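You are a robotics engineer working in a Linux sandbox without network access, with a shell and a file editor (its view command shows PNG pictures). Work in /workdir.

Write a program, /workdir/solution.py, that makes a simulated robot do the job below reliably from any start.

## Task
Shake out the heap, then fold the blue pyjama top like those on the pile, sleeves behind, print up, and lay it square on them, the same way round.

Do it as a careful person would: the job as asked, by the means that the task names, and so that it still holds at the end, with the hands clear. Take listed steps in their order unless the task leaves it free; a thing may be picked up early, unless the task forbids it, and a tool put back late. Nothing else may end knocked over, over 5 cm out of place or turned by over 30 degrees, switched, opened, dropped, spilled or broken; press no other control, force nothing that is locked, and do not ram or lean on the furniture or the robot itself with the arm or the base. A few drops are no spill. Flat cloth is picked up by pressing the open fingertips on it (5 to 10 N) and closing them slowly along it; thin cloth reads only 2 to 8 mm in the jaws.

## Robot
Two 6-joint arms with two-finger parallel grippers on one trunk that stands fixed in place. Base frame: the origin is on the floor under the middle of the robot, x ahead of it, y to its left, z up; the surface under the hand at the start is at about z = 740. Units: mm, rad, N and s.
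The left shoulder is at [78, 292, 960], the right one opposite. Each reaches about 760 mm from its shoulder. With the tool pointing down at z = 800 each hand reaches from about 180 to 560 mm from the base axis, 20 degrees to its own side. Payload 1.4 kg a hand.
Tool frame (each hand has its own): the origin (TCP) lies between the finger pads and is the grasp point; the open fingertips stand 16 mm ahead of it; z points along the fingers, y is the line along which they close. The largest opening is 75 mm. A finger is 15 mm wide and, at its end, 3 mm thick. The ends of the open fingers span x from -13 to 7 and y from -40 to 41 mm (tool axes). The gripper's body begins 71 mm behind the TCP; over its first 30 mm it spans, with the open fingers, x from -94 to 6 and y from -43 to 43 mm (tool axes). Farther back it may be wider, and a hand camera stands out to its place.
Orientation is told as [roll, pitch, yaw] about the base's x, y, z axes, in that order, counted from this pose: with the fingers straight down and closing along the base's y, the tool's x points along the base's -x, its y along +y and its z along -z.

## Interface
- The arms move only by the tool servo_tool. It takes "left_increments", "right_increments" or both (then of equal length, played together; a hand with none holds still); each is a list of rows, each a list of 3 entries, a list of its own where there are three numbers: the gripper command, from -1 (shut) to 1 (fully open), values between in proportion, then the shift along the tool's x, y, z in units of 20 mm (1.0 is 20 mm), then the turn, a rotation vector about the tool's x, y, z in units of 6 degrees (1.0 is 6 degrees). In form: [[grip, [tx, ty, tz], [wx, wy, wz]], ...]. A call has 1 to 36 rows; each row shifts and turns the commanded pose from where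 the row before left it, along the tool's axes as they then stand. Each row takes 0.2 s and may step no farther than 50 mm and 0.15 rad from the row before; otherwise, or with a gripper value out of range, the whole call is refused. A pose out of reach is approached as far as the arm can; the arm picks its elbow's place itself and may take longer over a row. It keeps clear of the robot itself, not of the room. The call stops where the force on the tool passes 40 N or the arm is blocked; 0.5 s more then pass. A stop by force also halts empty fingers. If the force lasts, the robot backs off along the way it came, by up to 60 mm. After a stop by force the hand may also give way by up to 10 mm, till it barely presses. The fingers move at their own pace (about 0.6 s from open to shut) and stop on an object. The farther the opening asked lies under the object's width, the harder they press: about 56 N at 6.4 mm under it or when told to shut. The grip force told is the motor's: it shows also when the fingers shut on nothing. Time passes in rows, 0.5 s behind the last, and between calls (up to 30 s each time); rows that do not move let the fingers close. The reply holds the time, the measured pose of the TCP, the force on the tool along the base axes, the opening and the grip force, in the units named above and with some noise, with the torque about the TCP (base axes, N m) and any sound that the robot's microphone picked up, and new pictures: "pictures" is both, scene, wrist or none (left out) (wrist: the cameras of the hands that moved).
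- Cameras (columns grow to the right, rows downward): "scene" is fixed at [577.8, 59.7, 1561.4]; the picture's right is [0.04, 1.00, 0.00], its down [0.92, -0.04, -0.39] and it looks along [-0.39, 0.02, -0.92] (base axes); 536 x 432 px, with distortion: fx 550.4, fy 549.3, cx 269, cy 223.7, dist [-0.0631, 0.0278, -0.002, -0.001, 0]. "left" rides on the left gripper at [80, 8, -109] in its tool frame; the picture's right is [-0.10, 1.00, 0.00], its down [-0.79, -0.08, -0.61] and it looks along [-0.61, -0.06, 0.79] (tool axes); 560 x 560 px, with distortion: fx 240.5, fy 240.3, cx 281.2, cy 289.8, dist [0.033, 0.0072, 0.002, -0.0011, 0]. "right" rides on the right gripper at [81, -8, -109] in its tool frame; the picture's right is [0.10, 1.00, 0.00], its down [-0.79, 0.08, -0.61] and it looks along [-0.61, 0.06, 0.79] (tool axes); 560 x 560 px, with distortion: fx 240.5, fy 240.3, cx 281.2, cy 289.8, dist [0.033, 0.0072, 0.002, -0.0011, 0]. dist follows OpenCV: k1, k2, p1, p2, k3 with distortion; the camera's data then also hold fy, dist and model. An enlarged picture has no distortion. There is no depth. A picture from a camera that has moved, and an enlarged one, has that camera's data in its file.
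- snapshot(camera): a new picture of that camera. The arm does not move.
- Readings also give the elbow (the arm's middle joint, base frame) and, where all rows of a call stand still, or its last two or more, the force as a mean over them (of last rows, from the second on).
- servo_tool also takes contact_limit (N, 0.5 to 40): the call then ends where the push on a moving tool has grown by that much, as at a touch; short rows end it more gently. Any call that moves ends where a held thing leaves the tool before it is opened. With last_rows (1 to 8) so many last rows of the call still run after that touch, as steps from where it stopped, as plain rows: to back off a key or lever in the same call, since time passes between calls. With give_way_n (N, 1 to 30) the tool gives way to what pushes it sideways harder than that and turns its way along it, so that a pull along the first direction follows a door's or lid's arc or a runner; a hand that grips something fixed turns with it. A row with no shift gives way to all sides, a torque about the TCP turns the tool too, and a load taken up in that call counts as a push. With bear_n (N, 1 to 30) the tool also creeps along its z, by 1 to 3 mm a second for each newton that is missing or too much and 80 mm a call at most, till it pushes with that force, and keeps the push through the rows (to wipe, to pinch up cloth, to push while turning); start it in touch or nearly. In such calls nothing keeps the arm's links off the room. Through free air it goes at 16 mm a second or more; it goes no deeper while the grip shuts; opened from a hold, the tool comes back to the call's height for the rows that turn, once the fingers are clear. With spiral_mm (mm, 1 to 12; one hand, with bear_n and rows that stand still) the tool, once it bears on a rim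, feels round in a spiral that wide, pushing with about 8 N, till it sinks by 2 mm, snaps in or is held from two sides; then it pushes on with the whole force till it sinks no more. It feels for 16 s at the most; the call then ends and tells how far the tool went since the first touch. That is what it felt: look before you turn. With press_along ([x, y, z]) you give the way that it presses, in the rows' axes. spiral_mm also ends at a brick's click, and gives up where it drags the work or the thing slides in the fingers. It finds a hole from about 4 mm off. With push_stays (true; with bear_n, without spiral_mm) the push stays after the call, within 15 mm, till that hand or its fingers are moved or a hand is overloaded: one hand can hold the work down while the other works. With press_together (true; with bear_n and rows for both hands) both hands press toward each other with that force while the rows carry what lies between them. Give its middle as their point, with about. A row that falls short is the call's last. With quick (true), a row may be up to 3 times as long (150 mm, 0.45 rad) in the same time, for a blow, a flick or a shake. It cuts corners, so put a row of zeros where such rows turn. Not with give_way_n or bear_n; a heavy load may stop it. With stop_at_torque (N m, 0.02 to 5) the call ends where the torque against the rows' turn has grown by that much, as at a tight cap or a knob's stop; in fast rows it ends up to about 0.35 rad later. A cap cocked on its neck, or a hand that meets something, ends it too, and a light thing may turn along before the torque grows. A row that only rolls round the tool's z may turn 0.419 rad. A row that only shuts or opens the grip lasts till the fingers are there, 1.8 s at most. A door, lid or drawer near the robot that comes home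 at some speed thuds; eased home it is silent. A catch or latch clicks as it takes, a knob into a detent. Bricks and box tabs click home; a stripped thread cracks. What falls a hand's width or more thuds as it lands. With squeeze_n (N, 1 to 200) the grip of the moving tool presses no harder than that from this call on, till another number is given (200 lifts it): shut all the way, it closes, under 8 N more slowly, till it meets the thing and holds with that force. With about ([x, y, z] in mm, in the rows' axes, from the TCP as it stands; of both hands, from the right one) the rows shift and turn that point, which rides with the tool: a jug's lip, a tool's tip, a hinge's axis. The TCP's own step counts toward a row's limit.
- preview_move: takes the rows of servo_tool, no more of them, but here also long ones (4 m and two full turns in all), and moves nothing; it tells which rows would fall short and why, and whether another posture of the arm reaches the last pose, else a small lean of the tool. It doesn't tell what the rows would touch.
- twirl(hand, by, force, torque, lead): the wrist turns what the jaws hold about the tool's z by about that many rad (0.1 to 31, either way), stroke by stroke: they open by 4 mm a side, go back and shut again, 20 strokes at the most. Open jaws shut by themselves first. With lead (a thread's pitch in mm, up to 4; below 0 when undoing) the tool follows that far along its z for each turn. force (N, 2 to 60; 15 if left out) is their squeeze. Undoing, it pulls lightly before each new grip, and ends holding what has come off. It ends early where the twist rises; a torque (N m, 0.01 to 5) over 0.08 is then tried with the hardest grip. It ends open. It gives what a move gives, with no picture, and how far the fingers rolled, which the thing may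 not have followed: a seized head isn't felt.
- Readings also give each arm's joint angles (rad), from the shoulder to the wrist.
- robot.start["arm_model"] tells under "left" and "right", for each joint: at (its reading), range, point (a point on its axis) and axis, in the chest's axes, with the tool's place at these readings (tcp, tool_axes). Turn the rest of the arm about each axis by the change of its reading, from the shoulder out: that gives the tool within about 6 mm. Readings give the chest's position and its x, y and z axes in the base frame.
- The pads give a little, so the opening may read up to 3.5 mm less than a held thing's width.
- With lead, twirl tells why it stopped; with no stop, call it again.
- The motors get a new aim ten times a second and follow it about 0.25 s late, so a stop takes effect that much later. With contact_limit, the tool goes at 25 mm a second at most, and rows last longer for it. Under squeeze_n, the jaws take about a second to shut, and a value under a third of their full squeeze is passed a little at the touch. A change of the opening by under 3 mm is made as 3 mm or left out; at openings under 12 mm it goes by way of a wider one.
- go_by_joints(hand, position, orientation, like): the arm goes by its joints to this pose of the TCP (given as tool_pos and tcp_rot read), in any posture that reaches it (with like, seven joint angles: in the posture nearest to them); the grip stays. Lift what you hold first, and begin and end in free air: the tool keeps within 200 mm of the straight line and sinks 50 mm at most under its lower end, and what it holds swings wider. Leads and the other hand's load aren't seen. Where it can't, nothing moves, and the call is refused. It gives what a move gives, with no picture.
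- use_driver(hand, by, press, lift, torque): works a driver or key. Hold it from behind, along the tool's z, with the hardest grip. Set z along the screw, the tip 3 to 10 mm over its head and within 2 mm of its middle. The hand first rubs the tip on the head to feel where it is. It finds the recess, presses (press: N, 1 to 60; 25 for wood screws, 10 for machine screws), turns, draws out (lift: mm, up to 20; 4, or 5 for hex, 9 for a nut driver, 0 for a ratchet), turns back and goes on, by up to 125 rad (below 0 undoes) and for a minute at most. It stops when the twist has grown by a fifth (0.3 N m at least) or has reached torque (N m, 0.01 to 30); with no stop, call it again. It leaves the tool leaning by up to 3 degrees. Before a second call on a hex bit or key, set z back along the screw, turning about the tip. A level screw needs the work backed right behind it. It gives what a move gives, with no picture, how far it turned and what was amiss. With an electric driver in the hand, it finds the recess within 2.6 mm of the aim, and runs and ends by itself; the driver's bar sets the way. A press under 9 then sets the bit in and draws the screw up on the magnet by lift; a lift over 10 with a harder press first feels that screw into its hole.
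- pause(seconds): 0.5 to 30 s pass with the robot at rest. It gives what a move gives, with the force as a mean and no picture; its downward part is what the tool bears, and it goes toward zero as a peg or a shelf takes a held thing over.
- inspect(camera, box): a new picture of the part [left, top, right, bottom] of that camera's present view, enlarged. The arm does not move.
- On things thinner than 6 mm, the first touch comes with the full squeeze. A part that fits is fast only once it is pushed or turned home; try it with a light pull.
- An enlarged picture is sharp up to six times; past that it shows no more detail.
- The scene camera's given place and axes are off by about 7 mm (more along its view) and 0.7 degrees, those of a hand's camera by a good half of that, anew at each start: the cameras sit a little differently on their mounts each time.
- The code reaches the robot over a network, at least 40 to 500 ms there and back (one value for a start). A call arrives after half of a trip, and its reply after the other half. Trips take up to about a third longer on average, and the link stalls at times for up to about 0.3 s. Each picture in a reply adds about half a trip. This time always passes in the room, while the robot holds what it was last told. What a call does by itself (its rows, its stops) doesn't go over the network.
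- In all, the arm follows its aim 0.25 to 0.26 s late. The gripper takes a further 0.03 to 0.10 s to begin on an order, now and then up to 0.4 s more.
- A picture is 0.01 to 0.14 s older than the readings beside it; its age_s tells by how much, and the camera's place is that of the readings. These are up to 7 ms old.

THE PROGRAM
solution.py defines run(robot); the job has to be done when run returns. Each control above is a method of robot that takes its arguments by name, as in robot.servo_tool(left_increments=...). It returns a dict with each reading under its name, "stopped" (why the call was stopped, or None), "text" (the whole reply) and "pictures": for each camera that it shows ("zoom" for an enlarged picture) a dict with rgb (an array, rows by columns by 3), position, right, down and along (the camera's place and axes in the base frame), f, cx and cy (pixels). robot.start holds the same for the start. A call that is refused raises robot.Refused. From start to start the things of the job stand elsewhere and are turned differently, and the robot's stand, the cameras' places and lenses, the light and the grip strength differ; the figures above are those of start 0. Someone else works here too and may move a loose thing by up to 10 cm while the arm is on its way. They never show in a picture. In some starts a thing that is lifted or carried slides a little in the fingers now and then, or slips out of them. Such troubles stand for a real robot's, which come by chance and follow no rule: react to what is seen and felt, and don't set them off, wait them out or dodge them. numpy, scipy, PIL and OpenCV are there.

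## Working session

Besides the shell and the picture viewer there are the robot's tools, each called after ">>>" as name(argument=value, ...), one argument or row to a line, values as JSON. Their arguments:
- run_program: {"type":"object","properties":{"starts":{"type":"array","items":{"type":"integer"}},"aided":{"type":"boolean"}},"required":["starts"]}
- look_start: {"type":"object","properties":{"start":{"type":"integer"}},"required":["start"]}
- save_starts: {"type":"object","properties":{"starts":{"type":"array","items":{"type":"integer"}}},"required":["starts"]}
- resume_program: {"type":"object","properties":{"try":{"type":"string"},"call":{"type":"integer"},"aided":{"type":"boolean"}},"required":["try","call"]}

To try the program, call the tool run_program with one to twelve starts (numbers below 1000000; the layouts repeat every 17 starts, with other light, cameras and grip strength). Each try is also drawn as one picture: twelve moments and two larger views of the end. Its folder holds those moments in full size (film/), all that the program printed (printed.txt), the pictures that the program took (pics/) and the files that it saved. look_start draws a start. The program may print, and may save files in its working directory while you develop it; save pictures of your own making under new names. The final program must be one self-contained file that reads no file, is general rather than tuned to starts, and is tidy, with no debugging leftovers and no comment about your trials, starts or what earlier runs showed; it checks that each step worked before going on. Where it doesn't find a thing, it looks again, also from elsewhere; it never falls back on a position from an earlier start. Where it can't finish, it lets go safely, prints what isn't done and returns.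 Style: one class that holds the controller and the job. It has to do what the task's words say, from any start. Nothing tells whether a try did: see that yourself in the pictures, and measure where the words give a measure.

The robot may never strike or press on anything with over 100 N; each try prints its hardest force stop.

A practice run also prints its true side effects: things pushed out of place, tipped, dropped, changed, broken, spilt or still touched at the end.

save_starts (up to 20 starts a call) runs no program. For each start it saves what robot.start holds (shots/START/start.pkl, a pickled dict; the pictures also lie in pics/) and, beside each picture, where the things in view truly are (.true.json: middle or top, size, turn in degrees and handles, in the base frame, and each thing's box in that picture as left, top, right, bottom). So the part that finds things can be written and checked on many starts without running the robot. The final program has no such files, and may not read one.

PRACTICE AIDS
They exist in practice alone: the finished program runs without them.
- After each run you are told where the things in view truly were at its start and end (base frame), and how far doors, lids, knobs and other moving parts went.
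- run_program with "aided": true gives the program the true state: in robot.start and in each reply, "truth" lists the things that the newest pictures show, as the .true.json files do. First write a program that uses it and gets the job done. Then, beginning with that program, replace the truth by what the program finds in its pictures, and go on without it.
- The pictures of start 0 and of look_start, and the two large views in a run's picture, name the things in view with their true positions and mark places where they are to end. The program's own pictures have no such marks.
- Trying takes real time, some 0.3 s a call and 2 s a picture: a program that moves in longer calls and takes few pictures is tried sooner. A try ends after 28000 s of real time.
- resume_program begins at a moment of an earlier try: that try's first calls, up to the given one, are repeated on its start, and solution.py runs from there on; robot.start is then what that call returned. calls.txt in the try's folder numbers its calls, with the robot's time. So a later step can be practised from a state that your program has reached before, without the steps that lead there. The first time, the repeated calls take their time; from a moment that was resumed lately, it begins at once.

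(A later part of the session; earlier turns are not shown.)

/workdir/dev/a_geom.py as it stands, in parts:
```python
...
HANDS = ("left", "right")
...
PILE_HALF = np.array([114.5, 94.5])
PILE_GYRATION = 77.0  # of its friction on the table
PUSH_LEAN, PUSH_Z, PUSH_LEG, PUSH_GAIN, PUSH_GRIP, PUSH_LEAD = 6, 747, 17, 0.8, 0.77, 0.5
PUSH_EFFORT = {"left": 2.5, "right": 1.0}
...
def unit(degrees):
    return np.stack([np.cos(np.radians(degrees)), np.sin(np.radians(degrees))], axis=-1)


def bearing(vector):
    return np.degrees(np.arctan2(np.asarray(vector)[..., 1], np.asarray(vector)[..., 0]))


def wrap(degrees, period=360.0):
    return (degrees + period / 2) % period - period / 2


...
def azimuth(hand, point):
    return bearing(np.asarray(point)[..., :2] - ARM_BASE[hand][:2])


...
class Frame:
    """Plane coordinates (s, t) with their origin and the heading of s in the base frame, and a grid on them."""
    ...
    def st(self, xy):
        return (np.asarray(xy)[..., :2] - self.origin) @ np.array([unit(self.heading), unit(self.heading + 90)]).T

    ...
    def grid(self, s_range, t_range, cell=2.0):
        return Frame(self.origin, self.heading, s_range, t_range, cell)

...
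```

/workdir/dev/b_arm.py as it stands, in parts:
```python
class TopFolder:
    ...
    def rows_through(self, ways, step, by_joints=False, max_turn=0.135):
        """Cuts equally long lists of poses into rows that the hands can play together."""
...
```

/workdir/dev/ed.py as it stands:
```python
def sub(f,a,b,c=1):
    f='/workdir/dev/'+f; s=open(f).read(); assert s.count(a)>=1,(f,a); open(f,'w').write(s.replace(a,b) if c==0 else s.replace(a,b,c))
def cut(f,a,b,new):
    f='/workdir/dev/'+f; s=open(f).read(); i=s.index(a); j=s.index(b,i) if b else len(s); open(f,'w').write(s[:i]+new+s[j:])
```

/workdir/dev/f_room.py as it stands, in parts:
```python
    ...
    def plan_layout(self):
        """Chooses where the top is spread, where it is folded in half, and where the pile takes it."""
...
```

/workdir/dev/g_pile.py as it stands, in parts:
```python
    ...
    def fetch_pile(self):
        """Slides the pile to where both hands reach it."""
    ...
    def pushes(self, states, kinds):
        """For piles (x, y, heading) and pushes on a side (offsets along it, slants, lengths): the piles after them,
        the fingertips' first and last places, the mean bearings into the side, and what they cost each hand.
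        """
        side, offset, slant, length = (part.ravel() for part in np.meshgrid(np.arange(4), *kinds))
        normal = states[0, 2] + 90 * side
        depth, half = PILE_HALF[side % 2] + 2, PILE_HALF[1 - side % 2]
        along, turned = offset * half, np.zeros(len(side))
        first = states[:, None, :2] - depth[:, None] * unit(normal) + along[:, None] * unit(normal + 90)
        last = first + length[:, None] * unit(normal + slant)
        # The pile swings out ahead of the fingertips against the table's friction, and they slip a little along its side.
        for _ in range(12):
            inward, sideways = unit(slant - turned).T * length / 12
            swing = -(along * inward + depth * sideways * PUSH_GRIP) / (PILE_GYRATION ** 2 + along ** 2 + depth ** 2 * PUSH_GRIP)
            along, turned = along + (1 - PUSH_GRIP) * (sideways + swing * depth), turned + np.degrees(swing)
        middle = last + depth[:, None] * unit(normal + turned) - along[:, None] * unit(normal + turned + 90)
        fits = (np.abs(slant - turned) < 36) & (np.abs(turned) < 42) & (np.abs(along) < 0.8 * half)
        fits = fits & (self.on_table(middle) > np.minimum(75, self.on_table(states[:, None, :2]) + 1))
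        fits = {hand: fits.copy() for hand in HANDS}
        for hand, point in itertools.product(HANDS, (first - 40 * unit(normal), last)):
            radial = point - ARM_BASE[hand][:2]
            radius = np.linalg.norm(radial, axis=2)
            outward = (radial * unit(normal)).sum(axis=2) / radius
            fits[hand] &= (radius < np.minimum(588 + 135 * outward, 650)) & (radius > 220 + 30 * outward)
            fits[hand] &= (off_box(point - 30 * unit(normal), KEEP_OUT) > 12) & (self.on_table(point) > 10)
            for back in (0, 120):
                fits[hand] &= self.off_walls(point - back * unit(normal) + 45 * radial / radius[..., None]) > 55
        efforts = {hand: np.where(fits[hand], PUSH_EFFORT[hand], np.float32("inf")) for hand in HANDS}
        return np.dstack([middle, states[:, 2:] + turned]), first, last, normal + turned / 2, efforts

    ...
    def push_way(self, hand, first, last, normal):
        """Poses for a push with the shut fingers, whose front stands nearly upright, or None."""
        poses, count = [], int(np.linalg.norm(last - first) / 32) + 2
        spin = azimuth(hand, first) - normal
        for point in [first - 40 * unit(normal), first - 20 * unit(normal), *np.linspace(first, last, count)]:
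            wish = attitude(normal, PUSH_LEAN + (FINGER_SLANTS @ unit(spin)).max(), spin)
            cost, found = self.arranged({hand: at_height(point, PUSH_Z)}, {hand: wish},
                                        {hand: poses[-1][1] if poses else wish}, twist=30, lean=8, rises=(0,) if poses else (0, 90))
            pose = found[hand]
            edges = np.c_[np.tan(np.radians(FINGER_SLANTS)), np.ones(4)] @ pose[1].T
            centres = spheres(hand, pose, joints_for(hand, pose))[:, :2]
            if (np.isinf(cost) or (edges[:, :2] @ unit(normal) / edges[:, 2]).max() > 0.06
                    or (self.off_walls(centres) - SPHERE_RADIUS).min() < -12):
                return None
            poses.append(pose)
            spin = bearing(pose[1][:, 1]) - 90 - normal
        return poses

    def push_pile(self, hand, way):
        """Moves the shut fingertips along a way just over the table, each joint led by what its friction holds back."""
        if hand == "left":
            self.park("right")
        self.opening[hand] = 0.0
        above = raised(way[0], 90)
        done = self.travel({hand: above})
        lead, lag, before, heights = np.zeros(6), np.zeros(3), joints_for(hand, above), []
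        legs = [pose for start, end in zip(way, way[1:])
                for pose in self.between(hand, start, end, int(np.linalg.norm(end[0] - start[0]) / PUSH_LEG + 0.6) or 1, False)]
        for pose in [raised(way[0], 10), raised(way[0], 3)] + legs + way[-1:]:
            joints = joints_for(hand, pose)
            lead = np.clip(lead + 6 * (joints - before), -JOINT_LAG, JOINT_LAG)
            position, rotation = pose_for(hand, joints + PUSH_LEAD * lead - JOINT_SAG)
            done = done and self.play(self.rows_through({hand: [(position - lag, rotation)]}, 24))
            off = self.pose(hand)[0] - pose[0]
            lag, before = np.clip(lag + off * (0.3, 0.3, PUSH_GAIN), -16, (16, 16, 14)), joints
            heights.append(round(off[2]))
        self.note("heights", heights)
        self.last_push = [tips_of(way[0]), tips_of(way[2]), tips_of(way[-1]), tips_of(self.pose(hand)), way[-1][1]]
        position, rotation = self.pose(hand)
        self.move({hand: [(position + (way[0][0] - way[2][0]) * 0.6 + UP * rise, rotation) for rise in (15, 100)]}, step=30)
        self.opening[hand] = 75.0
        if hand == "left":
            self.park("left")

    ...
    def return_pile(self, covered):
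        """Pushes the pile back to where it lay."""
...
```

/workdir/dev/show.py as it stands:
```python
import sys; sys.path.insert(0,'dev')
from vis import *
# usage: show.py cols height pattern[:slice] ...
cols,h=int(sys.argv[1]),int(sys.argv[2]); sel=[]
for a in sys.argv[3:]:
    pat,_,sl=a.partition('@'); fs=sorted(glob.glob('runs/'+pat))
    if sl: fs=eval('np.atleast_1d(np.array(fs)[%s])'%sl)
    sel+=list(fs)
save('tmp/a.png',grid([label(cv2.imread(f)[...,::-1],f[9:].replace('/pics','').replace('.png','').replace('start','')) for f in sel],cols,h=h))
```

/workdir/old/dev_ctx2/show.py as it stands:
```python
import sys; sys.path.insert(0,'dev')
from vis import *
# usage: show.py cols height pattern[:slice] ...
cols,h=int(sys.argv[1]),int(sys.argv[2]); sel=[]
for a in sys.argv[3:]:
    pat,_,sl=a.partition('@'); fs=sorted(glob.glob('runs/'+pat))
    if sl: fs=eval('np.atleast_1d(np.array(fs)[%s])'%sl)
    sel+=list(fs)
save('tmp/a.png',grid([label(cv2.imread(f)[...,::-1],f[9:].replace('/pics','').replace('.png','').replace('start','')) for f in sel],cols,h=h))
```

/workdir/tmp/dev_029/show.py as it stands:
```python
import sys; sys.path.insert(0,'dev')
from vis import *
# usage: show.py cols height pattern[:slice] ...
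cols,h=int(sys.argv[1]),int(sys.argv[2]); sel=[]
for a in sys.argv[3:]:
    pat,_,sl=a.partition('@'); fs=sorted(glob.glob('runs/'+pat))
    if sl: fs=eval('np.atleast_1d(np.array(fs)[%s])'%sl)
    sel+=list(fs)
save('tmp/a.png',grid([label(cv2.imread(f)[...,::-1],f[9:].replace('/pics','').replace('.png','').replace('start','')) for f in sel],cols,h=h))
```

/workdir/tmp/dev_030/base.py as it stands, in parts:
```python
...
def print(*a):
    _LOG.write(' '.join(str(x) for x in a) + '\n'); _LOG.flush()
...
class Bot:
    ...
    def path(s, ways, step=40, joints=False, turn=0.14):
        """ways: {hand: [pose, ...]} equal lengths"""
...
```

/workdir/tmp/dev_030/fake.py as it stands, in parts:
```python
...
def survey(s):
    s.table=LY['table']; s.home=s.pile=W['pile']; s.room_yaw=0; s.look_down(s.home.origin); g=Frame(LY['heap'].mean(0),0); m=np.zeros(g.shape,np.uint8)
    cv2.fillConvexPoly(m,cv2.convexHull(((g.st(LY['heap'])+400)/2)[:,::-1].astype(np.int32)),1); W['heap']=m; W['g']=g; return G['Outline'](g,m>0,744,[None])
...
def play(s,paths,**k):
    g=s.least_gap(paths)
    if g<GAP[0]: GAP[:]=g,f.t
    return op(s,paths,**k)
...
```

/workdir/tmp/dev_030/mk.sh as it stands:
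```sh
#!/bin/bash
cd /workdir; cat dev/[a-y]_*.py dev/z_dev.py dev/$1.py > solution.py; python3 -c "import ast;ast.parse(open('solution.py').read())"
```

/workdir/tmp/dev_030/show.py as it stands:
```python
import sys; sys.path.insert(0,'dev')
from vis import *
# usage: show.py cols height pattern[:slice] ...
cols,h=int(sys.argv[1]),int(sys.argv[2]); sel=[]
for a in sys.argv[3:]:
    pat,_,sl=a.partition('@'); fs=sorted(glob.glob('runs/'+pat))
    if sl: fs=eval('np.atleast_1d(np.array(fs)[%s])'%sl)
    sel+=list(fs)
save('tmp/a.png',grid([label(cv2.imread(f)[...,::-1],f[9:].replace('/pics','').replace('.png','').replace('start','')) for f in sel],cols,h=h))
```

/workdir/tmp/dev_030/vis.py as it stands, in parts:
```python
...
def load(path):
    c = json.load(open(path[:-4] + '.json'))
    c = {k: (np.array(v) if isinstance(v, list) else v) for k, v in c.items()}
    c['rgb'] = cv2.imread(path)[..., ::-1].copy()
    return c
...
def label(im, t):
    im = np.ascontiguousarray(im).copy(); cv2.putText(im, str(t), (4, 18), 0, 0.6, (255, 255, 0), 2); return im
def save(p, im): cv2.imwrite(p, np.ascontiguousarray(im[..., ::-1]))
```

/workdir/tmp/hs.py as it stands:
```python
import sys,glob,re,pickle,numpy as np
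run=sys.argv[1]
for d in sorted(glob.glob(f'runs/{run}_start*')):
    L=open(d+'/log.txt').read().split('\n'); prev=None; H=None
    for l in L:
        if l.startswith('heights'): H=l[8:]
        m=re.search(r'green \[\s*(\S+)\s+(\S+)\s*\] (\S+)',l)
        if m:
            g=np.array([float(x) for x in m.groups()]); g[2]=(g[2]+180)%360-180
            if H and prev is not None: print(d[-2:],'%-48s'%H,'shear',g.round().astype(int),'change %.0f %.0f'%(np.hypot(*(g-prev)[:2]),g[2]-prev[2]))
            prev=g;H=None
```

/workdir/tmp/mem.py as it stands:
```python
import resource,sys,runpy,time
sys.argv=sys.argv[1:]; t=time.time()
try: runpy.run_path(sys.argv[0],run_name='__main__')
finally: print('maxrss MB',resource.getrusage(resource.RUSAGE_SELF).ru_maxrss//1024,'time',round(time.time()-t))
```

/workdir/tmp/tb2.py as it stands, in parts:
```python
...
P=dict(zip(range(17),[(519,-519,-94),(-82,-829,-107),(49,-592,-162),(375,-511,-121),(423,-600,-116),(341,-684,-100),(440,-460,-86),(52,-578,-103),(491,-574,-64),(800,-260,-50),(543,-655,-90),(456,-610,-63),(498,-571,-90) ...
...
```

```bash
cd /workdir && cat > tmp/pfit.py <<'EOF'
exec(open('/workdir/dev/off.py').read())
D=[]
for run in sys.argv[1:]:
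  for d in sorted(glob.glob(f'runs/{run}_start*')):
    if not os.path.exists(d+'/track.pkl'): continue
    T=pickle.load(open(d+'/track.pkl','rb'))
    for a,b in zip(T,T[1:]):
        if b[0] is None: continue
        w0,first,last,end,R=b[0]
        if np.linalg.norm(end[:2]-last[:2])>25: continue
        D.append(dict(d=d[5:],q0=a[3],dq=b[1]-a[1],t0=a[1],first=first[:2],last=last[:2],end=end[:2],w0=w0[:2],R=R))
print(len(D))
def sim(p,P,useend=False):
    rho,grip,dep,rad,short,side_=P
    x=p['q0'].copy(); n0=bearing(p['first']-p['w0']); side=round(wrap(n0-x[2])/90)%4; normal=x[2]+90*side
    shift=rad*unit(azimuth('right',p['first']))+side_*p['R'][:2,0]
    first=p['first']+shift; last=(p['end'] if useend else p['last'])+shift; depth=PILE_HALF[side%2]+dep
    a,al=Frame(x,normal).st(first); v=last-first; L=np.linalg.norm(v); slant=wrap(bearing(v)-normal); gap=-a-depth
    al+=gap*np.tan(np.radians(slant)); L2=L-gap/np.cos(np.radians(slant))-short; last=last-short*v/L; turned=0
    for _ in range(12):
        inw,sw=unit(slant-turned)*L2/12; s=-(al*inw+depth*sw*grip)/(rho**2+al**2+depth**2*grip); al+=(1-grip)*(sw+s*depth); turned+=np.degrees(s)
    m=last+depth*unit(normal+turned)-al*unit(normal+turned+90); e=np.r_[m-x[:2],turned]-np.r_[p['dq'][:2],wrap(p['dq'][2])]
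    return np.r_[Frame((0,0),normal).st(e[:2]),e[2]],slant,al,L,normal
def res(P,ue=False): return np.array([sim(p,P,ue)[0]*(1,1,1.6) for p in D]).ravel()
P0=np.array([77,.77,2,0,0,0.]); print('now',res(P0).reshape(-1,3).std(0),res(P0).reshape(-1,3).mean(0))
for ue in (False,True):
  for free in ([0,1,2],[0,1,2,3],[0,1,2,3,5]):
    def f(v): P=P0.copy(); P[free]=v; return res(P,ue)
    r=least_squares(f,P0[free],loss='soft_l1',f_scale=6); print(ue,free,np.round(r.x*100)/100*np.where(np.array(free)==1,100,1),r.fun.reshape(-1,3).std(0))
if os.environ.get('V'):
  for p in D:
    e,sl,al,L,n=sim(p,P0)
    if L>100: print(p['d'],'n-az %4.0f'%wrap(n-azimuth('right',p['first'])),'slant %3.0f along %3.0f L %3.0f'%(sl,al,L),'err',e.round(),'lag',Frame((0,0),n).st(p['end']-p['last']).round())
EOF
V=1 python3 tmp/pfit.py 041
```

```text
94
now [8.8 9.7 9.7] [ 3.2 -5.5 -3.4]
False [0, 1, 2] [80.6 61.  -2.7] [8.  9.  9.8]
False [0, 1, 2, 3] [ 74.8  67.   -2.  -10.7] [6.7 7.  7.4]
False [0, 1, 2, 3, 5] [75.  66.  -2.  -8.   3.8] [6.7 7.  7.1]
True [0, 1, 2] [81.2 63.  -2.5] [8.2 8.9 9.7]
True [0, 1, 2, 3] [ 74.8  70.   -1.5 -11.1] [6.7 6.7 6.7]
True [0, 1, 2, 3, 5] [75.  69.  -1.5 -8.7  3.3] [6.7 6.7 6.4]
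041_start34 n-az  -76 slant  -4 along -55 L 125 err [7. 0. 3.] lag [1. 2.]
041_start34 n-az   73 slant   1 along -66 L 125 err [-0.  3. -2.] lag [ 3. -2.]
041_start34 n-az  -86 slant -19 along  40 L 160 err [-12. -14.  -8.] lag [3. 9.]
041_start37 n-az  126 slant  10 along   3 L 160 err [ 2. 17.  9.] lag [1. 1.]
041_start37 n-az -125 slant -15 along   5 L 160 err [  9. -23. -10.] lag [ 2. -1.]
041_start37 n-az  -86 slant  -5 along -57 L 125 err [ 2. -5.  6.] lag [1. 7.]
041_start37 n-az -105 slant  -5 along  23 L 160 err [-13. -17. -11.] lag [ 0. -1.]
041_start37 n-az -101 slant -20 along  44 L 160 err [ -7. -11.   4.] lag [-0. -1.]
041_start38 n-az -113 slant  10 along -10 L 160 err [ 20. -25. -19.] lag [-1.  1.]
041_start38 n-az  -76 slant -15 along  61 L 125 err [ -1. -16.   3.] lag [-3.  6.]
041_start38 n-az  -91 slant -20 along  45 L 125 err [-11. -19. -12.] lag [0. 2.]
041_start38 n-az  -83 slant -10 along  61 L 160 err [-8. -3.  2.] lag [-0.  0.]
041_start38 n-az   89 slant  15 along -59 L 160 err [-12.  -1.  -4.] lag [ 1. -0.]
041_start39 n-az   64 slant   1 along -68 L 125 err [-4. -1. -2.] lag [ 4. -4.]
041_start39 n-az -114 slant   1 along  -3 L 160 err [  1. -10.  -9.] lag [ 1. -1.]
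041_start39 n-az  -86 slant -19 along  53 L 160 err [-16. -17.  -8.] lag [-0.  2.]
041_start39 n-az  -87 slant -19 along  53 L 160 err [ -9. -13.  -5.] lag [-0. -1.]
041_start39 n-az   90 slant  11 along -49 L 160 err [-13.   7.   4.] lag [ 0. -0.]
041_start39 n-az -100 slant -19 along  26 L 160 err [  1. -10.  -4.] lag [ 2. -2.]
041_start39 n-az  -86 slant -19 along   3 L 125 err [ 7. -6. -3.] lag [ 0. -0.]
041_start40 n-az -133 slant -20 along   4 L 160 err [ 19. -27.  -0.] lag [ 0. 15.]
041_start40 n-az -107 slant  -5 along  -3 L 160 err [ 19. -31. -20.] lag [ 2. -0.]
041_start40 n-az   93 slant  20 along -57 L 160 err [-16.  16.   6.] lag [ 0. -2.]
041_start40 n-az -101 slant -20 along  30 L 160 err [ -8. -21.  -7.] lag [ 0. -2.]
041_start40 n-az -115 slant -20 along   6 L 125 err [ 13. -18.  -8.] lag [ 0. -2.]
041_start42 n-az -136 slant -14 along -11 L 125 err [19. -8. -2.] lag [-1.  2.]
041_start42 n-az -107 slant -19 along  12 L 160 err [ 17. -28. -16.] lag [ 1. -1.]
041_start42 n-az  -65 slant -19 along  12 L 160 err [ 1. -3.  5.] lag [6. 8.]
041_start44 n-az  -90 slant -15 along  -4 L 160 err [ 8. -6. -2.] lag [ 1. -2.]
041_start44 n-az -105 slant   0 along   1 L 160 err [ 10. -26. -16.] lag [ 1. -2.]
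041_start44 n-az  -73 slant -10 along  -2 L 125 err [ 10. -12.  -7.] lag [3. 5.]
041_start45 n-az   43 slant   0 along -68 L 125 err [  8. -16.   0.] lag [ 1. -1.]
041_start45 n-az -137 slant -15 along   5 L 160 err [13. 18. 13.] lag [-3.  7.]
041_start45 n-az -131 slant  -5 along -17 L 160 err [ 8. -6. -8.] lag [ 2. -1.]
041_start45 n-az  -80 slant   0 along -28 L 160 err [ 7.  5. -2.] lag [0. 0.]
041_start46 n-az  -83 slant  -4 along -57 L 125 err [ 6. -0.  0.] lag [ 1. -1.]
041_start46 n-az  -91 slant -19 along  28 L 160 err [ -2. -10.  -2.] lag [0. 7.]
041_start46 n-az  -80 slant -14 along  45 L 125 err [-2. -3.  1.] lag [ 1. -1.]
041_start47 n-az   69 slant   0 along -66 L 125 err [-1.  3. -1.] lag [ 3. -4.]
041_start47 n-az -110 slant   0 along  -2 L 125 err [  1.  -9. -11.] lag [ 0. -2.]
041_start47 n-az  -84 slant -20 along  56 L 160 err [-19. -21. -10.] lag [1. 2.]
041_start48 n-az  -86 slant  -4 along -54 L 125 err [ 6. -4. -2.] lag [ 1. -2.]
041_start48 n-az -107 slant  11 along  -9 L 160 err [ 10. -23. -16.] lag [-1. -2.]
041_start48 n-az  -76 slant -19 along  57 L 160 err [ 2. -5.  2.] lag [2. 2.]
041_start48 n-az  -92 slant   6 along   2 L 125 err [  7. -12.  -8.] lag [1. 0.]
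041_start49 n-az  -83 slant  -4 along -53 L 125 err [13.  1. -2.] lag [-1. -4.]
041_start49 n-az   73 slant   1 along -69 L 125 err [-5. -6. -0.] lag [ 9. -2.]
041_start49 n-az -105 slant  -9 along  21 L 160 err [ -5. -23. -15.] lag [1. 1.]
041_start49 n-az  -86 slant -19 along  42 L 160 err [-10. -14.  -8.] lag [ 4. -1.]
041_start49 n-az  -80 slant -19 along  56 L 160 err [3. 6. 4.] lag [ 8. -3.]
```

```bash
cd /workdir && cat > tmp/e.py <<'EOF'
exec(open('/workdir/dev/ed.py').read())
sub('a_geom.py','PUSH_LEAN, PUSH_Z, PUSH_LEG, PUSH_GAIN, PUSH_GRIP, PUSH_LEAD = 6, 747, 17, 0.8, 0.77, 0.5','PUSH_LEAN, PUSH_Z, PUSH_LEG, PUSH_GAIN, PUSH_GRIP, PUSH_LEAD, PUSH_SHORT = 6, 748.5, 17, 0.75, 0.68, 0.6, 10')
sub('a_geom.py','PILE_GYRATION = 77.0','PILE_GYRATION = 75.0')
sub('g_pile.py','PILE_HALF[side % 2] + 2, PILE','PILE_HALF[side % 2] - 1, PILE')
sub('g_pile.py','''        spin = azimuth(hand, first) - normal
''','''        spin = azimuth(hand, first) - normal
        first, last = np.array([first, last]) + PUSH_SHORT * unit(azimuth(hand, (first + last) / 2))
''')
sub('g_pile.py','-16, (16, 16, 14))','-16, (16, 16, 11))')
sub('g_pile.py','''            done = done and self.play(self.rows_through({hand: [(position - lag, rotation)]}, 24))
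''','''            if not (done and self.play(self.rows_through({hand: [(position - lag, rotation)]}, 24))):
                break
''')
EOF
python3 tmp/e.py
cat > dev/exp20.py <<'EOF'
class Exp(Dev):
    def work(s):
        s.survey(); s.plan_layout(); s.fetch_pile(); s.return_pile(False)
VAR = {}
EOF
bash dev/mk.sh exp20; OMP_NUM_THREADS=1 python3 tmp/mem.py dev/fake.py 41 2>&1 | tail -3;  OMP_NUM_THREADS=1 python3 tmp/pushsim.py '[1,2,7,16,9]' 1 | cut -c1-230
```

```text
41 t 129 gap [167.  57.] pushes 6 []
maxrss MB 239 time 18
1 pile [ 420. -402.] -80 half [ 434. -126.] -48
1 10.1 10 3:40>639/-63 3:40>661/-71 3:90>584/-76 4:90>573/-51 3:90>481/-40 4:125>355/-50 3:160>209/-59 :90>140/-50 :160>23/-13 :40>9/-1 end(0) cpu 25
1 10.1 8 :90>580/-73 4:90>563/-51 2:90>618/-29 2:160>465/-43 2:160>312/-24 :160>183/-50 :125>68/-34 :90>15/-13 end(0) cpu 25
1 10.1 7 2:90>571/-78 4:90>554/-51 3:90>482/-39 2:160>323/-48 :160>176/-49 :125>67/-23 :90>16/-5 end(0) cpu 25
2 pile [ 444. -234.] -68 half [506.  78.] -59
2 11.1 7 :125>564/10 :160>446/-10 :160>354/3 :160>214/28 :160>75/-7 :90>13/5 :20>4/1 end(0) cpu 15
2 11.1 6 :125>584/-7 4:160>468/-17 :160>373/-1 :160>211/5 :125>89/7 :90>7/5 end(0) cpu 15
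2 11.1 6 :90>560/-7 1:160>431/-19 :160>323/-8 :160>183/16 2:125>66/-4 :60>10/-7 end(0) cpu 15
7 pile [ 444. -198.] -60 half [530. 126.] -55
7 13.7 6 1:160>538/-9 :160>419/21 :160>310/8 :90>265/24 :160>112/22 :125>9/7 end(0) cpu 15
7 13.7 6 2:90>590/-36 L:160>452/-2 :160>336/-12 :160>214/8 :125>97/19 :125>18/-5 end(0) cpu 15
7 13.7 6 4:60>553/-38 L:160>411/-16 :160>301/1 :90>266/20 :160>111/22 :125>2/4 end(0) cpu 15
16 pile [ 444. -282.] -73 half [494.  30.] -63
16 10.2 6 :160>609/-49 4:160>475/-72 :160>348/-58 :160>197/-30 :160>94/4 :90>14/3 end(0) cpu 14
16 10.2 6 1:125>528/-3 :160>387/6 :160>260/0 :125>160/-29 :160>16/-9 :20>12/-4 end(0) cpu 14
16 10.2 6 1:125>568/-38 :160>433/-52 :160>350/-40 :160>187/-32 :160>72/-1 :90>20/2 end(0) cpu 14
9 pile [552. -90.] -48 half [494. 198.] -58
9 12.3 4 :90>199/-84 :90>247/-61 L:160>137/-17 :160>19/17 end(0) cpu 10
9 12.3 4 :90>221/-65 :60>267/-56 L:160>154/-5 :160>33/11 end(0) cpu 10
9 12.3 5 1:125>194/-65 :90>268/-52 L:160>144/-29 :160>21/4 :20>8/1 end(0) cpu 10
```

>>> run_program(
  starts=[35,52,36,53,41,58,75,50,67,43,60,57],
  aided=true,
)

```text
start 35: the program ran to its end; ended at 306 s after 213 calls; force stops 0; side effects: none; picture: runs/042_start35/film.png
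truly, at the start (base frame, mm): blue pyjama top middle [393.0, -330.0, 771.0], its own corners (two of the hem, then the upper outer ends) [[326.0, -289.0, 741.0], [390.0, -325.0, 742.0], [373.0, -442.0, 741.0], [395.0, -238.0, 741.0]], the middle of its top edge [446.0, -401.0, 745.0], 21% lying open
truly, at the end (base frame, mm): blue pyjama top middle [429.0, -293.0, 764.0], its own corners (two of the hem, then the upper outer ends) [[345.0, -307.0, 741.0], [419.0, -313.0, 742.0], [472.0, -350.0, 741.0], [381.0, -180.0, 741.0]], the middle of its top edge [525.0, -327.0, 745.0], 21% lying open; folded orange pyjama top middle [-64.0, -827.0, 771.0], turned -122.0 degrees; folded green pyjama top middle [-53.0, -823.0, 750.0], turned -127.0 degrees

start 52: the program ran to its end; ended at 288 s after 200 calls; force stops 0; side effects: none; picture: runs/042_start52/film.png
truly, at the start (base frame, mm): blue pyjama top middle [393.0, -330.0, 771.0], its own corners (two of the hem, then the upper outer ends) [[326.0, -289.0, 741.0], [390.0, -325.0, 742.0], [373.0, -442.0, 741.0], [395.0, -238.0, 741.0]], the middle of its top edge [446.0, -401.0, 745.0], 21% lying open
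truly, at the end (base frame, mm): blue pyjama top middle [408.0, -266.0, 765.0], its own corners (two of the hem, then the upper outer ends) [[327.0, -273.0, 741.0], [402.0, -272.0, 741.0], [448.0, -333.0, 741.0], [356.0, -175.0, 741.0]], the middle of its top edge [497.0, -302.0, 746.0], 21% lying open; folded orange pyjama top middle [-86.0, -849.0, 771.0], turned -108.0 degrees; folded green pyjama top middle [-88.0, -848.0, 750.0], turned -113.0 degrees

start 36: the program ran to its end; ended at 305 s after 215 calls; force stops 1, the hardest at 40 N; side effects: pyjama pile was pushed out of place; picture: runs/042_start36/film.png
truly, at the start (base frame, mm): blue pyjama top middle [428.0, 15.0, 771.0], its own corners (two of the hem, then the upper outer ends) [[379.0, 75.0, 741.0], [427.0, 20.0, 742.0], [373.0, -85.0, 741.0], [461.0, 102.0, 741.0]], the middle of its top edge [456.0, -69.0, 745.0], 21% lying open
truly, at the end (base frame, mm): blue pyjama top middle [347.0, -307.0, 760.0], its own corners (two of the hem, then the upper outer ends) [[264.0, -270.0, 741.0], [340.0, -319.0, 742.0], [327.0, -410.0, 741.0], [389.0, -159.0, 742.0]], the middle of its top edge [412.0, -368.0, 745.0], 27% lying open; folded orange pyjama top middle [56.0, -641.0, 771.0], turned -160.0 degrees

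start 53: the program ran to its end; ended at 277 s after 191 calls; force stops 2, the hardest at 40 N; side effects: none; picture: runs/042_start53/film.png
truly, at the start (base frame, mm): blue pyjama top middle [428.0, 15.0, 771.0], its own corners (two of the hem, then the upper outer ends) [[379.0, 75.0, 741.0], [427.0, 20.0, 742.0], [373.0, -85.0, 741.0], [461.0, 102.0, 741.0]], the middle of its top edge [456.0, -69.0, 745.0], 21% lying open
truly, at the end (base frame, mm): blue pyjama top middle [367.0, -289.0, 761.0], its own corners (two of the hem, then the upper outer ends) [[334.0, -208.0, 741.0], [363.0, -291.0, 742.0], [263.0, -353.0, 741.0], [457.0, -209.0, 741.0]], the middle of its top edge [359.0, -371.0, 749.0], 24% lying open; folded orange pyjama top middle [57.0, -592.0, 771.0], turned -160.0 degrees

start 41: the program ran to its end; ended at 227 s after 141 calls; force stops 1, the hardest at 40 N; side effects: none; picture: runs/042_start41/film.png
truly, at the start (base frame, mm): blue pyjama top middle [496.0, 72.0, 771.0], its own corners (two of the hem, then the upper outer ends) [[459.0, 140.0, 741.0], [496.0, 77.0, 742.0], [422.0, -15.0, 741.0], [544.0, 151.0, 741.0]], the middle of its top edge [507.0, -16.0, 745.0], 20% lying open
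truly, at the end (base frame, mm): blue pyjama top middle [495.0, 71.0, 769.0], its own corners (two of the hem, then the upper outer ends) [[459.0, 140.0, 741.0], [496.0, 77.0, 741.0], [422.0, -14.0, 741.0], [544.0, 151.0, 741.0]], the middle of its top edge [505.0, -18.0, 745.0], 21% lying open; folded orange pyjama top middle [58.0, -581.0, 771.0], turned -96.0 degrees

start 58: the program ran to its end; ended at 230 s after 130 calls; force stops 0; side effects: none; picture: runs/042_start58/film.png
truly, at the start (base frame, mm): blue pyjama top middle [496.0, 72.0, 771.0], its own corners (two of the hem, then the upper outer ends) [[459.0, 140.0, 741.0], [496.0, 77.0, 742.0], [422.0, -15.0, 741.0], [544.0, 151.0, 741.0]], the middle of its top edge [507.0, -16.0, 745.0], 20% lying open
truly, at the end (base frame, mm): blue pyjama top middle [490.0, 56.0, 769.0], its own corners (two of the hem, then the upper outer ends) [[465.0, 137.0, 741.0], [490.0, 69.0, 741.0], [400.0, -2.0, 741.0], [552.0, 137.0, 741.0]], the middle of its top edge [486.0, -40.0, 744.0], 22% lying open; folded orange pyjama top middle [50.0, -579.0, 771.0], turned -97.0 degrees; folded green pyjama top middle [49.0, -581.0, 750.0], turned -99.0 degrees

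start 75: the program ran to its end; ended at 228 s after 140 calls; force stops 1, the hardest at 40 N; side effects: none; picture: runs/042_start75/film.png
truly, at the start (base frame, mm): blue pyjama top middle [496.0, 72.0, 771.0], its own corners (two of the hem, then the upper outer ends) [[459.0, 140.0, 741.0], [496.0, 77.0, 742.0], [422.0, -15.0, 741.0], [544.0, 151.0, 741.0]], the middle of its top edge [507.0, -16.0, 745.0], 20% lying open
truly, at the end (base frame, mm): blue pyjama top middle [493.0, 70.0, 767.0], its own corners (two of the hem, then the upper outer ends) [[458.0, 140.0, 741.0], [495.0, 71.0, 742.0], [417.0, -13.0, 741.0], [544.0, 151.0, 741.0]], the middle of its top edge [506.0, -19.0, 745.0], 21% lying open; folded orange pyjama top middle [60.0, -566.0, 771.0], turned -99.0 degrees; folded green pyjama top middle [59.0, -570.0, 750.0], turned -103.0 degrees

start 50: the program ran to its end; ended at 204 s after 137 calls; force stops 0; side effects: none; picture: runs/042_start50/film.png
truly, at the start (base frame, mm): blue pyjama top middle [383.0, -106.0, 771.0], its own corners (two of the hem, then the upper outer ends) [[341.0, -41.0, 741.0], [383.0, -101.0, 742.0], [317.0, -198.0, 741.0], [425.0, -24.0, 741.0]], the middle of its top edge [401.0, -193.0, 745.0], 20% lying open
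truly, at the end (base frame, mm): blue pyjama top middle [370.0, -164.0, 761.0], its own corners (two of the hem, then the upper outer ends) [[378.0, -58.0, 742.0], [347.0, -143.0, 742.0], [256.0, -211.0, 741.0], [465.0, -135.0, 741.0]], the middle of its top edge [330.0, -244.0, 746.0], 25% lying open; folded orange pyjama top middle [-24.0, -607.0, 771.0], turned -115.0 degrees

start 67: the program ran to its end; ended at 315 s after 229 calls; force stops 0; side effects: none; picture: runs/042_start67/film.png
truly, at the start (base frame, mm): blue pyjama top middle [383.0, -106.0, 771.0], its own corners (two of the hem, then the upper outer ends) [[341.0, -41.0, 741.0], [383.0, -101.0, 742.0], [317.0, -198.0, 741.0], [425.0, -24.0, 741.0]], the middle of its top edge [401.0, -193.0, 745.0], 20% lying open
truly, at the end (base frame, mm): blue pyjama top middle [384.0, -101.0, 771.0], its own corners (two of the hem, then the upper outer ends) [[341.0, -40.0, 741.0], [384.0, -99.0, 742.0], [320.0, -196.0, 741.0], [424.0, -20.0, 741.0]], the middle of its top edge [402.0, -182.0, 746.0], 20% lying open; folded orange pyjama top middle [-1.0, -611.0, 771.0], turned -122.0 degrees; folded green pyjama top middle [3.0, -611.0, 750.0], turned -126.0 degrees

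start 43: the program ran to its end; ended at 159 s after 90 calls; force stops 0; side effects: none; picture: runs/042_start43/film.png
truly, at the start (base frame, mm): blue pyjama top middle [443.0, 264.0, 771.0], its own corners (two of the hem, then the upper outer ends) [[382.0, 216.0, 741.0], [437.0, 263.0, 742.0], [541.0, 207.0, 741.0], [357.0, 298.0, 741.0]], the middle of its top edge [528.0, 290.0, 745.0], 20% lying open
truly, at the end (base frame, mm): blue pyjama top middle [443.0, 264.0, 771.0], its own corners (two of the hem, then the upper outer ends) [[382.0, 216.0, 741.0], [437.0, 263.0, 742.0], [541.0, 207.0, 741.0], [357.0, 298.0, 741.0]], the middle of its top edge [528.0, 290.0, 745.0], 20% lying open; folded orange pyjama top middle [768.0, -232.0, 771.0], turned -39.0 degrees; folded green pyjama top middle [770.0, -222.0, 750.0], turned -44.0 degrees

start 60: the program ran to its end; ended at 167 s after 96 calls; force stops 0; side effects: none; picture: runs/042_start60/film.png
truly, at the start (base frame, mm): blue pyjama top middle [443.0, 264.0, 771.0], its own corners (two of the hem, then the upper outer ends) [[382.0, 216.0, 741.0], [437.0, 263.0, 742.0], [541.0, 207.0, 741.0], [357.0, 298.0, 741.0]], the middle of its top edge [528.0, 290.0, 745.0], 20% lying open; folded green pyjama top middle [769.0, -234.0, 750.0], turned -44.0 degrees; folded orange pyjama top middle [772.0, -237.0, 771.0], turned -42.0 degrees
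truly, at the end (base frame, mm): blue pyjama top middle [443.0, 264.0, 771.0], its own corners (two of the hem, then the upper outer ends) [[382.0, 216.0, 741.0], [437.0, 263.0, 742.0], [541.0, 207.0, 741.0], [357.0, 298.0, 741.0]], the middle of its top edge [528.0, 290.0, 745.0], 20% lying open; folded orange pyjama top middle [779.0, -255.0, 771.0], turned -34.0 degrees; folded green pyjama top middle [768.0, -241.0, 750.0], turned -38.0 degrees

start 57: the program ran to its end; ended at 130 s after 77 calls; force stops 0; side effects: none; picture: runs/042_start57/film.png
truly, at the start (base frame, mm): blue pyjama top middle [521.0, 175.0, 771.0], its own corners (two of the hem, then the upper outer ends) [[443.0, 182.0, 741.0], [516.0, 178.0, 742.0], [553.0, 66.0, 741.0], [481.0, 259.0, 741.0]], the middle of its top edge [600.0, 136.0, 745.0], 21% lying open
truly, at the end (base frame, mm): blue pyjama top middle [521.0, 175.0, 771.0], its own corners (two of the hem, then the upper outer ends) [[443.0, 182.0, 741.0], [516.0, 178.0, 742.0], [553.0, 66.0, 741.0], [481.0, 259.0, 741.0]], the middle of its top edge [600.0, 136.0, 745.0], 21% lying open; folded orange pyjama top middle [453.0, -469.0, 771.0], turned -86.0 degrees; folded green pyjama top middle [460.0, -465.0, 750.0], turned -89.0 degrees
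```

```bash
cd /workdir && for k in 43 60; do grep PILE runs/042_start$k/log.txt | head -3; done; for k in 35 36 53 41 75 50 67; do echo == $k; grep -E 'pile at|push to|stopped in|EXC' runs/042_start$k/log.txt | sed -e 's/.*stopped in.*/STOP/' -e 's/pile at//; s/push to/->/; s/off.*//; s/right//; s/\.[0-9]*//g; s/  */ /g' | tr '\n' ' '; echo; done
```

```text
PILE right true [ 772. -237.] 48.0 seen [-23.    2.9] 0 green [0.2 4.2] -2.0
PILE right true [ 772. -237.] 48.0 seen [-23.6   3.8] 1 green [0.2 4.2] -2.0
PILE right true [ 671. -181.] -4.0 seen [-19.   -8.1] 1 green [-4.1  0.7] -2.0
PILE right true [ 772. -237.] 48.0 seen [-16.4  -2.5] 1 green [0.2 4.2] -2.0
PILE right true [ 772. -237.] 48.0 seen [-17.5  -1.6] 1 green [0.2 4.2] -2.0
PILE right true [573. -95.] -11.0 seen [-10.  -6.] 0 green [-5.3  1. ] -3.0
== 35
 [ 448 -389] -61  -> [ 452 -444] -68  [ 454 -471] -70  -> [ 492 -517] -46  [ 497 -527] -52  -> [ 515 -502] -34  [ 510 -485] -34  -> [ 470 -552] -17  [ 483 -550] -17  -> [ 381 -632] -49  [ 385 -632] -46  -> [ 397 -598] -40  [ 403 -597] -41  -> [ 285 -676] -70  [ 284 -668] -73  -> [ 227 -684 ] -69  [ 234 -690] -64  -> [ 81 -701] -78  [ 89 -718] -63  -> [ -49 -771] -48  [ -51 -775] -45  -> [ -85 -831] -21  [ -75 -822] -31  -> [ -80 -836] -21  [ -74 -821] -31  -> [ -81 -836 ] -26  [ -75 -821] -31  
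== 36
 [ 451 -242] -69  -> [ 442 -199] -84  [ 441 -195] -81  -> [ 399 -121 ] -76  [ 386 -121] -78  -> [ 391 -279] -83  [ 371 -296] -96  -> [ 345 -448 ] -85  [ 320 -469] -103  -> [ 316 -512] -89  [ 305 -529] -93  -> [ 381 -492] -59  [ 394 -501] -60  -> [ 329 -544] -43  [ 338 -542] -44  -> [ 373 -499] -52  [ 377 -500] -55  -> [ 269 -557] -66  [ 276 -562] -61  -> [ 192 -583] -62  [ 201 -586 ] -57  -> [ 164 -594] -60  [ 173 -595] -58  -> [ 30 -604] -82 STOP  [ 170 -597] -57  -> [ 141 -616] -65  [ 154 -613] -65  -> [ 119 -618] -72  [ 125 -620] -69  -> [ 40 -620] -77  [ 45 -627] -69  EXC Unfinished('the pile is 46 mm and 3 degrees from where it lay') [('run', 1472), ('work', 1477), ('return_pile', 1196)] 
== 53
 [ 449 -242] -70  -> [ 436 -195] -83 STOP  [ 449 -237] -70  -> [ 450 -297] -93  [ 449 -295] -88  -> [ 451 -236] -93 STOP  [ 452 -295] -88  -> [ 438 -329] -94  [ 437 -320] -93  -> [ 451 -232] -92  [ 455 -229] -91  -> [393 -95] -74  [ 365 -109] -77  -> [ 359 -264] -78  [ 347 -297] -87  -> [ 346 -450] -75  [ 312 -477] -103  -> [ 343 -476] -85  [ 351 -478 ] -80  -> [ 200 -527 ] -72  [ 210 -539] -62  -> [ 58 -575] -70  [ 67 -584] -64  -> [ 42 -586] -70  [ 52 -586] -69  
== 41
 [ 445 -197] -50  -> [ 430 -162 ] -51  [ 431 -157] -55  -> left [ 385 -280 ] -23  [ 370 -272 ] -24  -> [ 311 -412] -8  [ 324 -416] -6  -> [ 321 -494] 11  [ 317 -497] 10  -> [ 176 -562] 11  [ 175 -568] 13  -> [ 61 -572] -6 STOP  [ 173 -570] 11  -> [ 137 -585] 11  [ 137 -584] 12  -> [ 59 -581] -5  [ 60 -578] -5  
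== 75
 [ 445 -198] -52  -> [ 335 -109] -26 STOP  [ 442 -193] -52  -> [ 468 -146] -25  [ 469 -141] -26  -> left [ 391 -233] -37  [ 386 -229] -39  -> [ 340 -375] -26  [ 336 -374] -21  -> [ 269 -506] -6  [ 286 -507] 6  -> [ 141 -563] 7  [ 137 -566] 10  -> [ 62 -569] -8  [ 59 -564] -7  
== 50
 [ 456 -284] -57  -> [ 448 -261] -68  [ 447 -256 ] -65  -> [ 379 -157] -71  [ 357 -166] -62  -> [ 361 -314] -80  [ 376 -354] -69  -> [ 287 -458] -38  [ 298 -458] -35  -> [ 179 -537] -62  [ 182 -530] -65  -> [ 75 -623 ] -36  [ 89 -621] -29  -> [ -28 -592] -27  [ -34 -606] -23  
== 67
 [ 448 -290 ] -58  -> [ 495 -327] -34  [ 498 -332] -39  -> [ 510 -303] -20  [ 508 -297] -19  -> [ 513 -333] -14  [ 514 -331] -11  -> [ 490 -453] -17  [ 498 -449] -13  -> [ 481 -484 ] -16  [ 483 -475] -14  -> [ 385 -562] -46  [ 396 -574 ] -41  -> [ 436 -461] -30  [ 451 -458] -36  -> [ 426 -486] -31  [ 434 -482] -29  -> [ 329 -566] -63  [ 340 -572] -58  -> [ 373 -504] -41  [ 376 -488] -37  -> [ 245 -547] -61  [ 255 -554] -56  -> [ 151 -556] -80  [ 156 -557] -77  -> [ 67 -632] -36  [ 79 -631 ] -34  -> [ -0 -597] -37  [ -11 -604] -32  
```

```bash
cd /workdir && for k in 36 53 41 75; do echo == $k; grep -B4 -A1 'stopped in' runs/042_start$k/log.txt | sed 's/the force on the tool.*measured one//' | cut -c1-150; done; python3 dev/show.py 4 420 '042_start36/film/*@[8,9,10,11]' '042_start41/film/*@[3,4,8,9]'; python3 tmp/hs.py 042 | awk '{print $1, $(NF-1), $NF}' | awk '$2>10 || $3>3 || $3<-3' | tr '\n' ';'
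```

```text
== 36
push to right [  30.4 -604.7] -82
t 252.1 real 696  | r [ 330 -587  855] e[-2  3  3] F[-5  4  1] g0.0
t 253.5 real 697  | r [ 329 -587  770] e[ 4 -4  8] F[ 3 -2  1] g0.0
t 254.3 real 698  | r [ 328 -585  761] e[ 3 -3  8] F[-2  2  2] g0.0
t 255.3 real 698 ['stopped in row 1 (right hand): '] | r [ 310 -596  764] e[ 7  3 -2] F[ 1 -2 -1] g0.0
heights [4, 1]
== 53
t 64.8 real 151  | r [ 482 -401  855] e[-1 -4 -1] F[ 8 -3  1] g0.0
t 66.2 real 152  | r [ 481 -401  770] e[ 2 -4  8] F[ 0 -1  2] g0.0
t 67.1 real 153  | r [ 480 -400  761] e[ 2 -4  7] F[1 0 1] g0.0
t 67.9 real 154  | r [ 474 -378  762] e[ 5 -2  5] F[ 8 -3  0] g0.0
t 68.9 real 155 ['stopped in row 1 (right hand): '] | r [ 475 -360  765] e[ 0 -7 -6] F[0 0 0] g0.0
heights [3, 0, 1]
--
push to right [ 451.6 -236.9] -93
t 94.7 real 194  | r [ 447 -456  855] e[-1 -1  3] F[-7  5 -2] g0.0
t 96.2 real 196  | r [ 447 -456  770] e[ 1 -3  8] F[-8  5  2] g0.0
t 97.1 real 196  | r [ 447 -455  761] e[ 2 -3  8] F[ 5 -3  0] g0.0
t 98.2 real 197 ['stopped in row 1 (right hand): '] | r [ 451 -434  765] e[-6 -4 -6] F[ 1 -2  0] g0.0
heights [3, 0]
== 41
push to right [  61.7 -572.2] -6
t 187.2 real 316  | r [ 339 -571  856] e[-2  3  4] F[-1  1  1] g0.0
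t 188.6 real 317  | r [ 339 -571  771] e[ 2 -1  7] F[ 0 -1  3] g0.0
t 189.4 real 317  | r [ 338 -570  762] e[1 0 7] F[-3  2  2] g0.0
t 190.4 real 318 ['stopped in row 1 (right hand): '] | r [ 319 -576  766] e[ 4  6 -6] F[0 0 0] g0.0
heights [3, 1]
== 75
t 93.9 real 189  | r [ 569 -305  852] e[-3 -4  3] F[-5  2  0] g0.0
t 95.5 real 190  | r [ 568 -304  766] e[ 1 -3  7] F[-6  2  1] g0.0
t 96.5 real 192  | r [ 568 -303  758] e[ 1 -5  8] F[ 7 -2  0] g0.0
t 97.5 real 193  | r [ 555 -288  758] e[ 2 -2  6] F[-14   3   2] g0.0
t 98.6 real 193 ['stopped in row 3 (right hand): '] | r [ 544 -270  767] e[  8 -12 -11] F[10 -1 -1] g0.0
heights [2, 1, 1]
35 11 0;36 175 20;36 180 4;36 90 -9;36 144 -32;36 175 -17;36 119 11;36 89 6;36 108 -4;36 19 2;36 538 21;36 28 4;36 80 0;41 148 -19;41 150 19;43 11 -1;50 8 4;53 182 14;53 187 -15;53 153 1;53 19 5;58 122 -35;58 124 36;60 13 1;
```

```bash
cd /workdir && cat > tmp/lays2.py <<'EOF'
exec(open('/workdir/dev/off.py').read())
ims=[]
for k,i in [(34,0),(37,0),(39,4),(44,0),(36,0),(38,0)]:
    d=pickle.load(open(f'runs/040_start{k}/lay{i}.pkl','rb'))
    for h in HANDS: ims.append(label(d['pics'][h]['rgb'],f"{k} {i} {d['name']} {h}"))
save('tmp/a.png',grid(ims,4,h=440))
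EOF
python3 tmp/lays2.py
```

```text
(no output)
```

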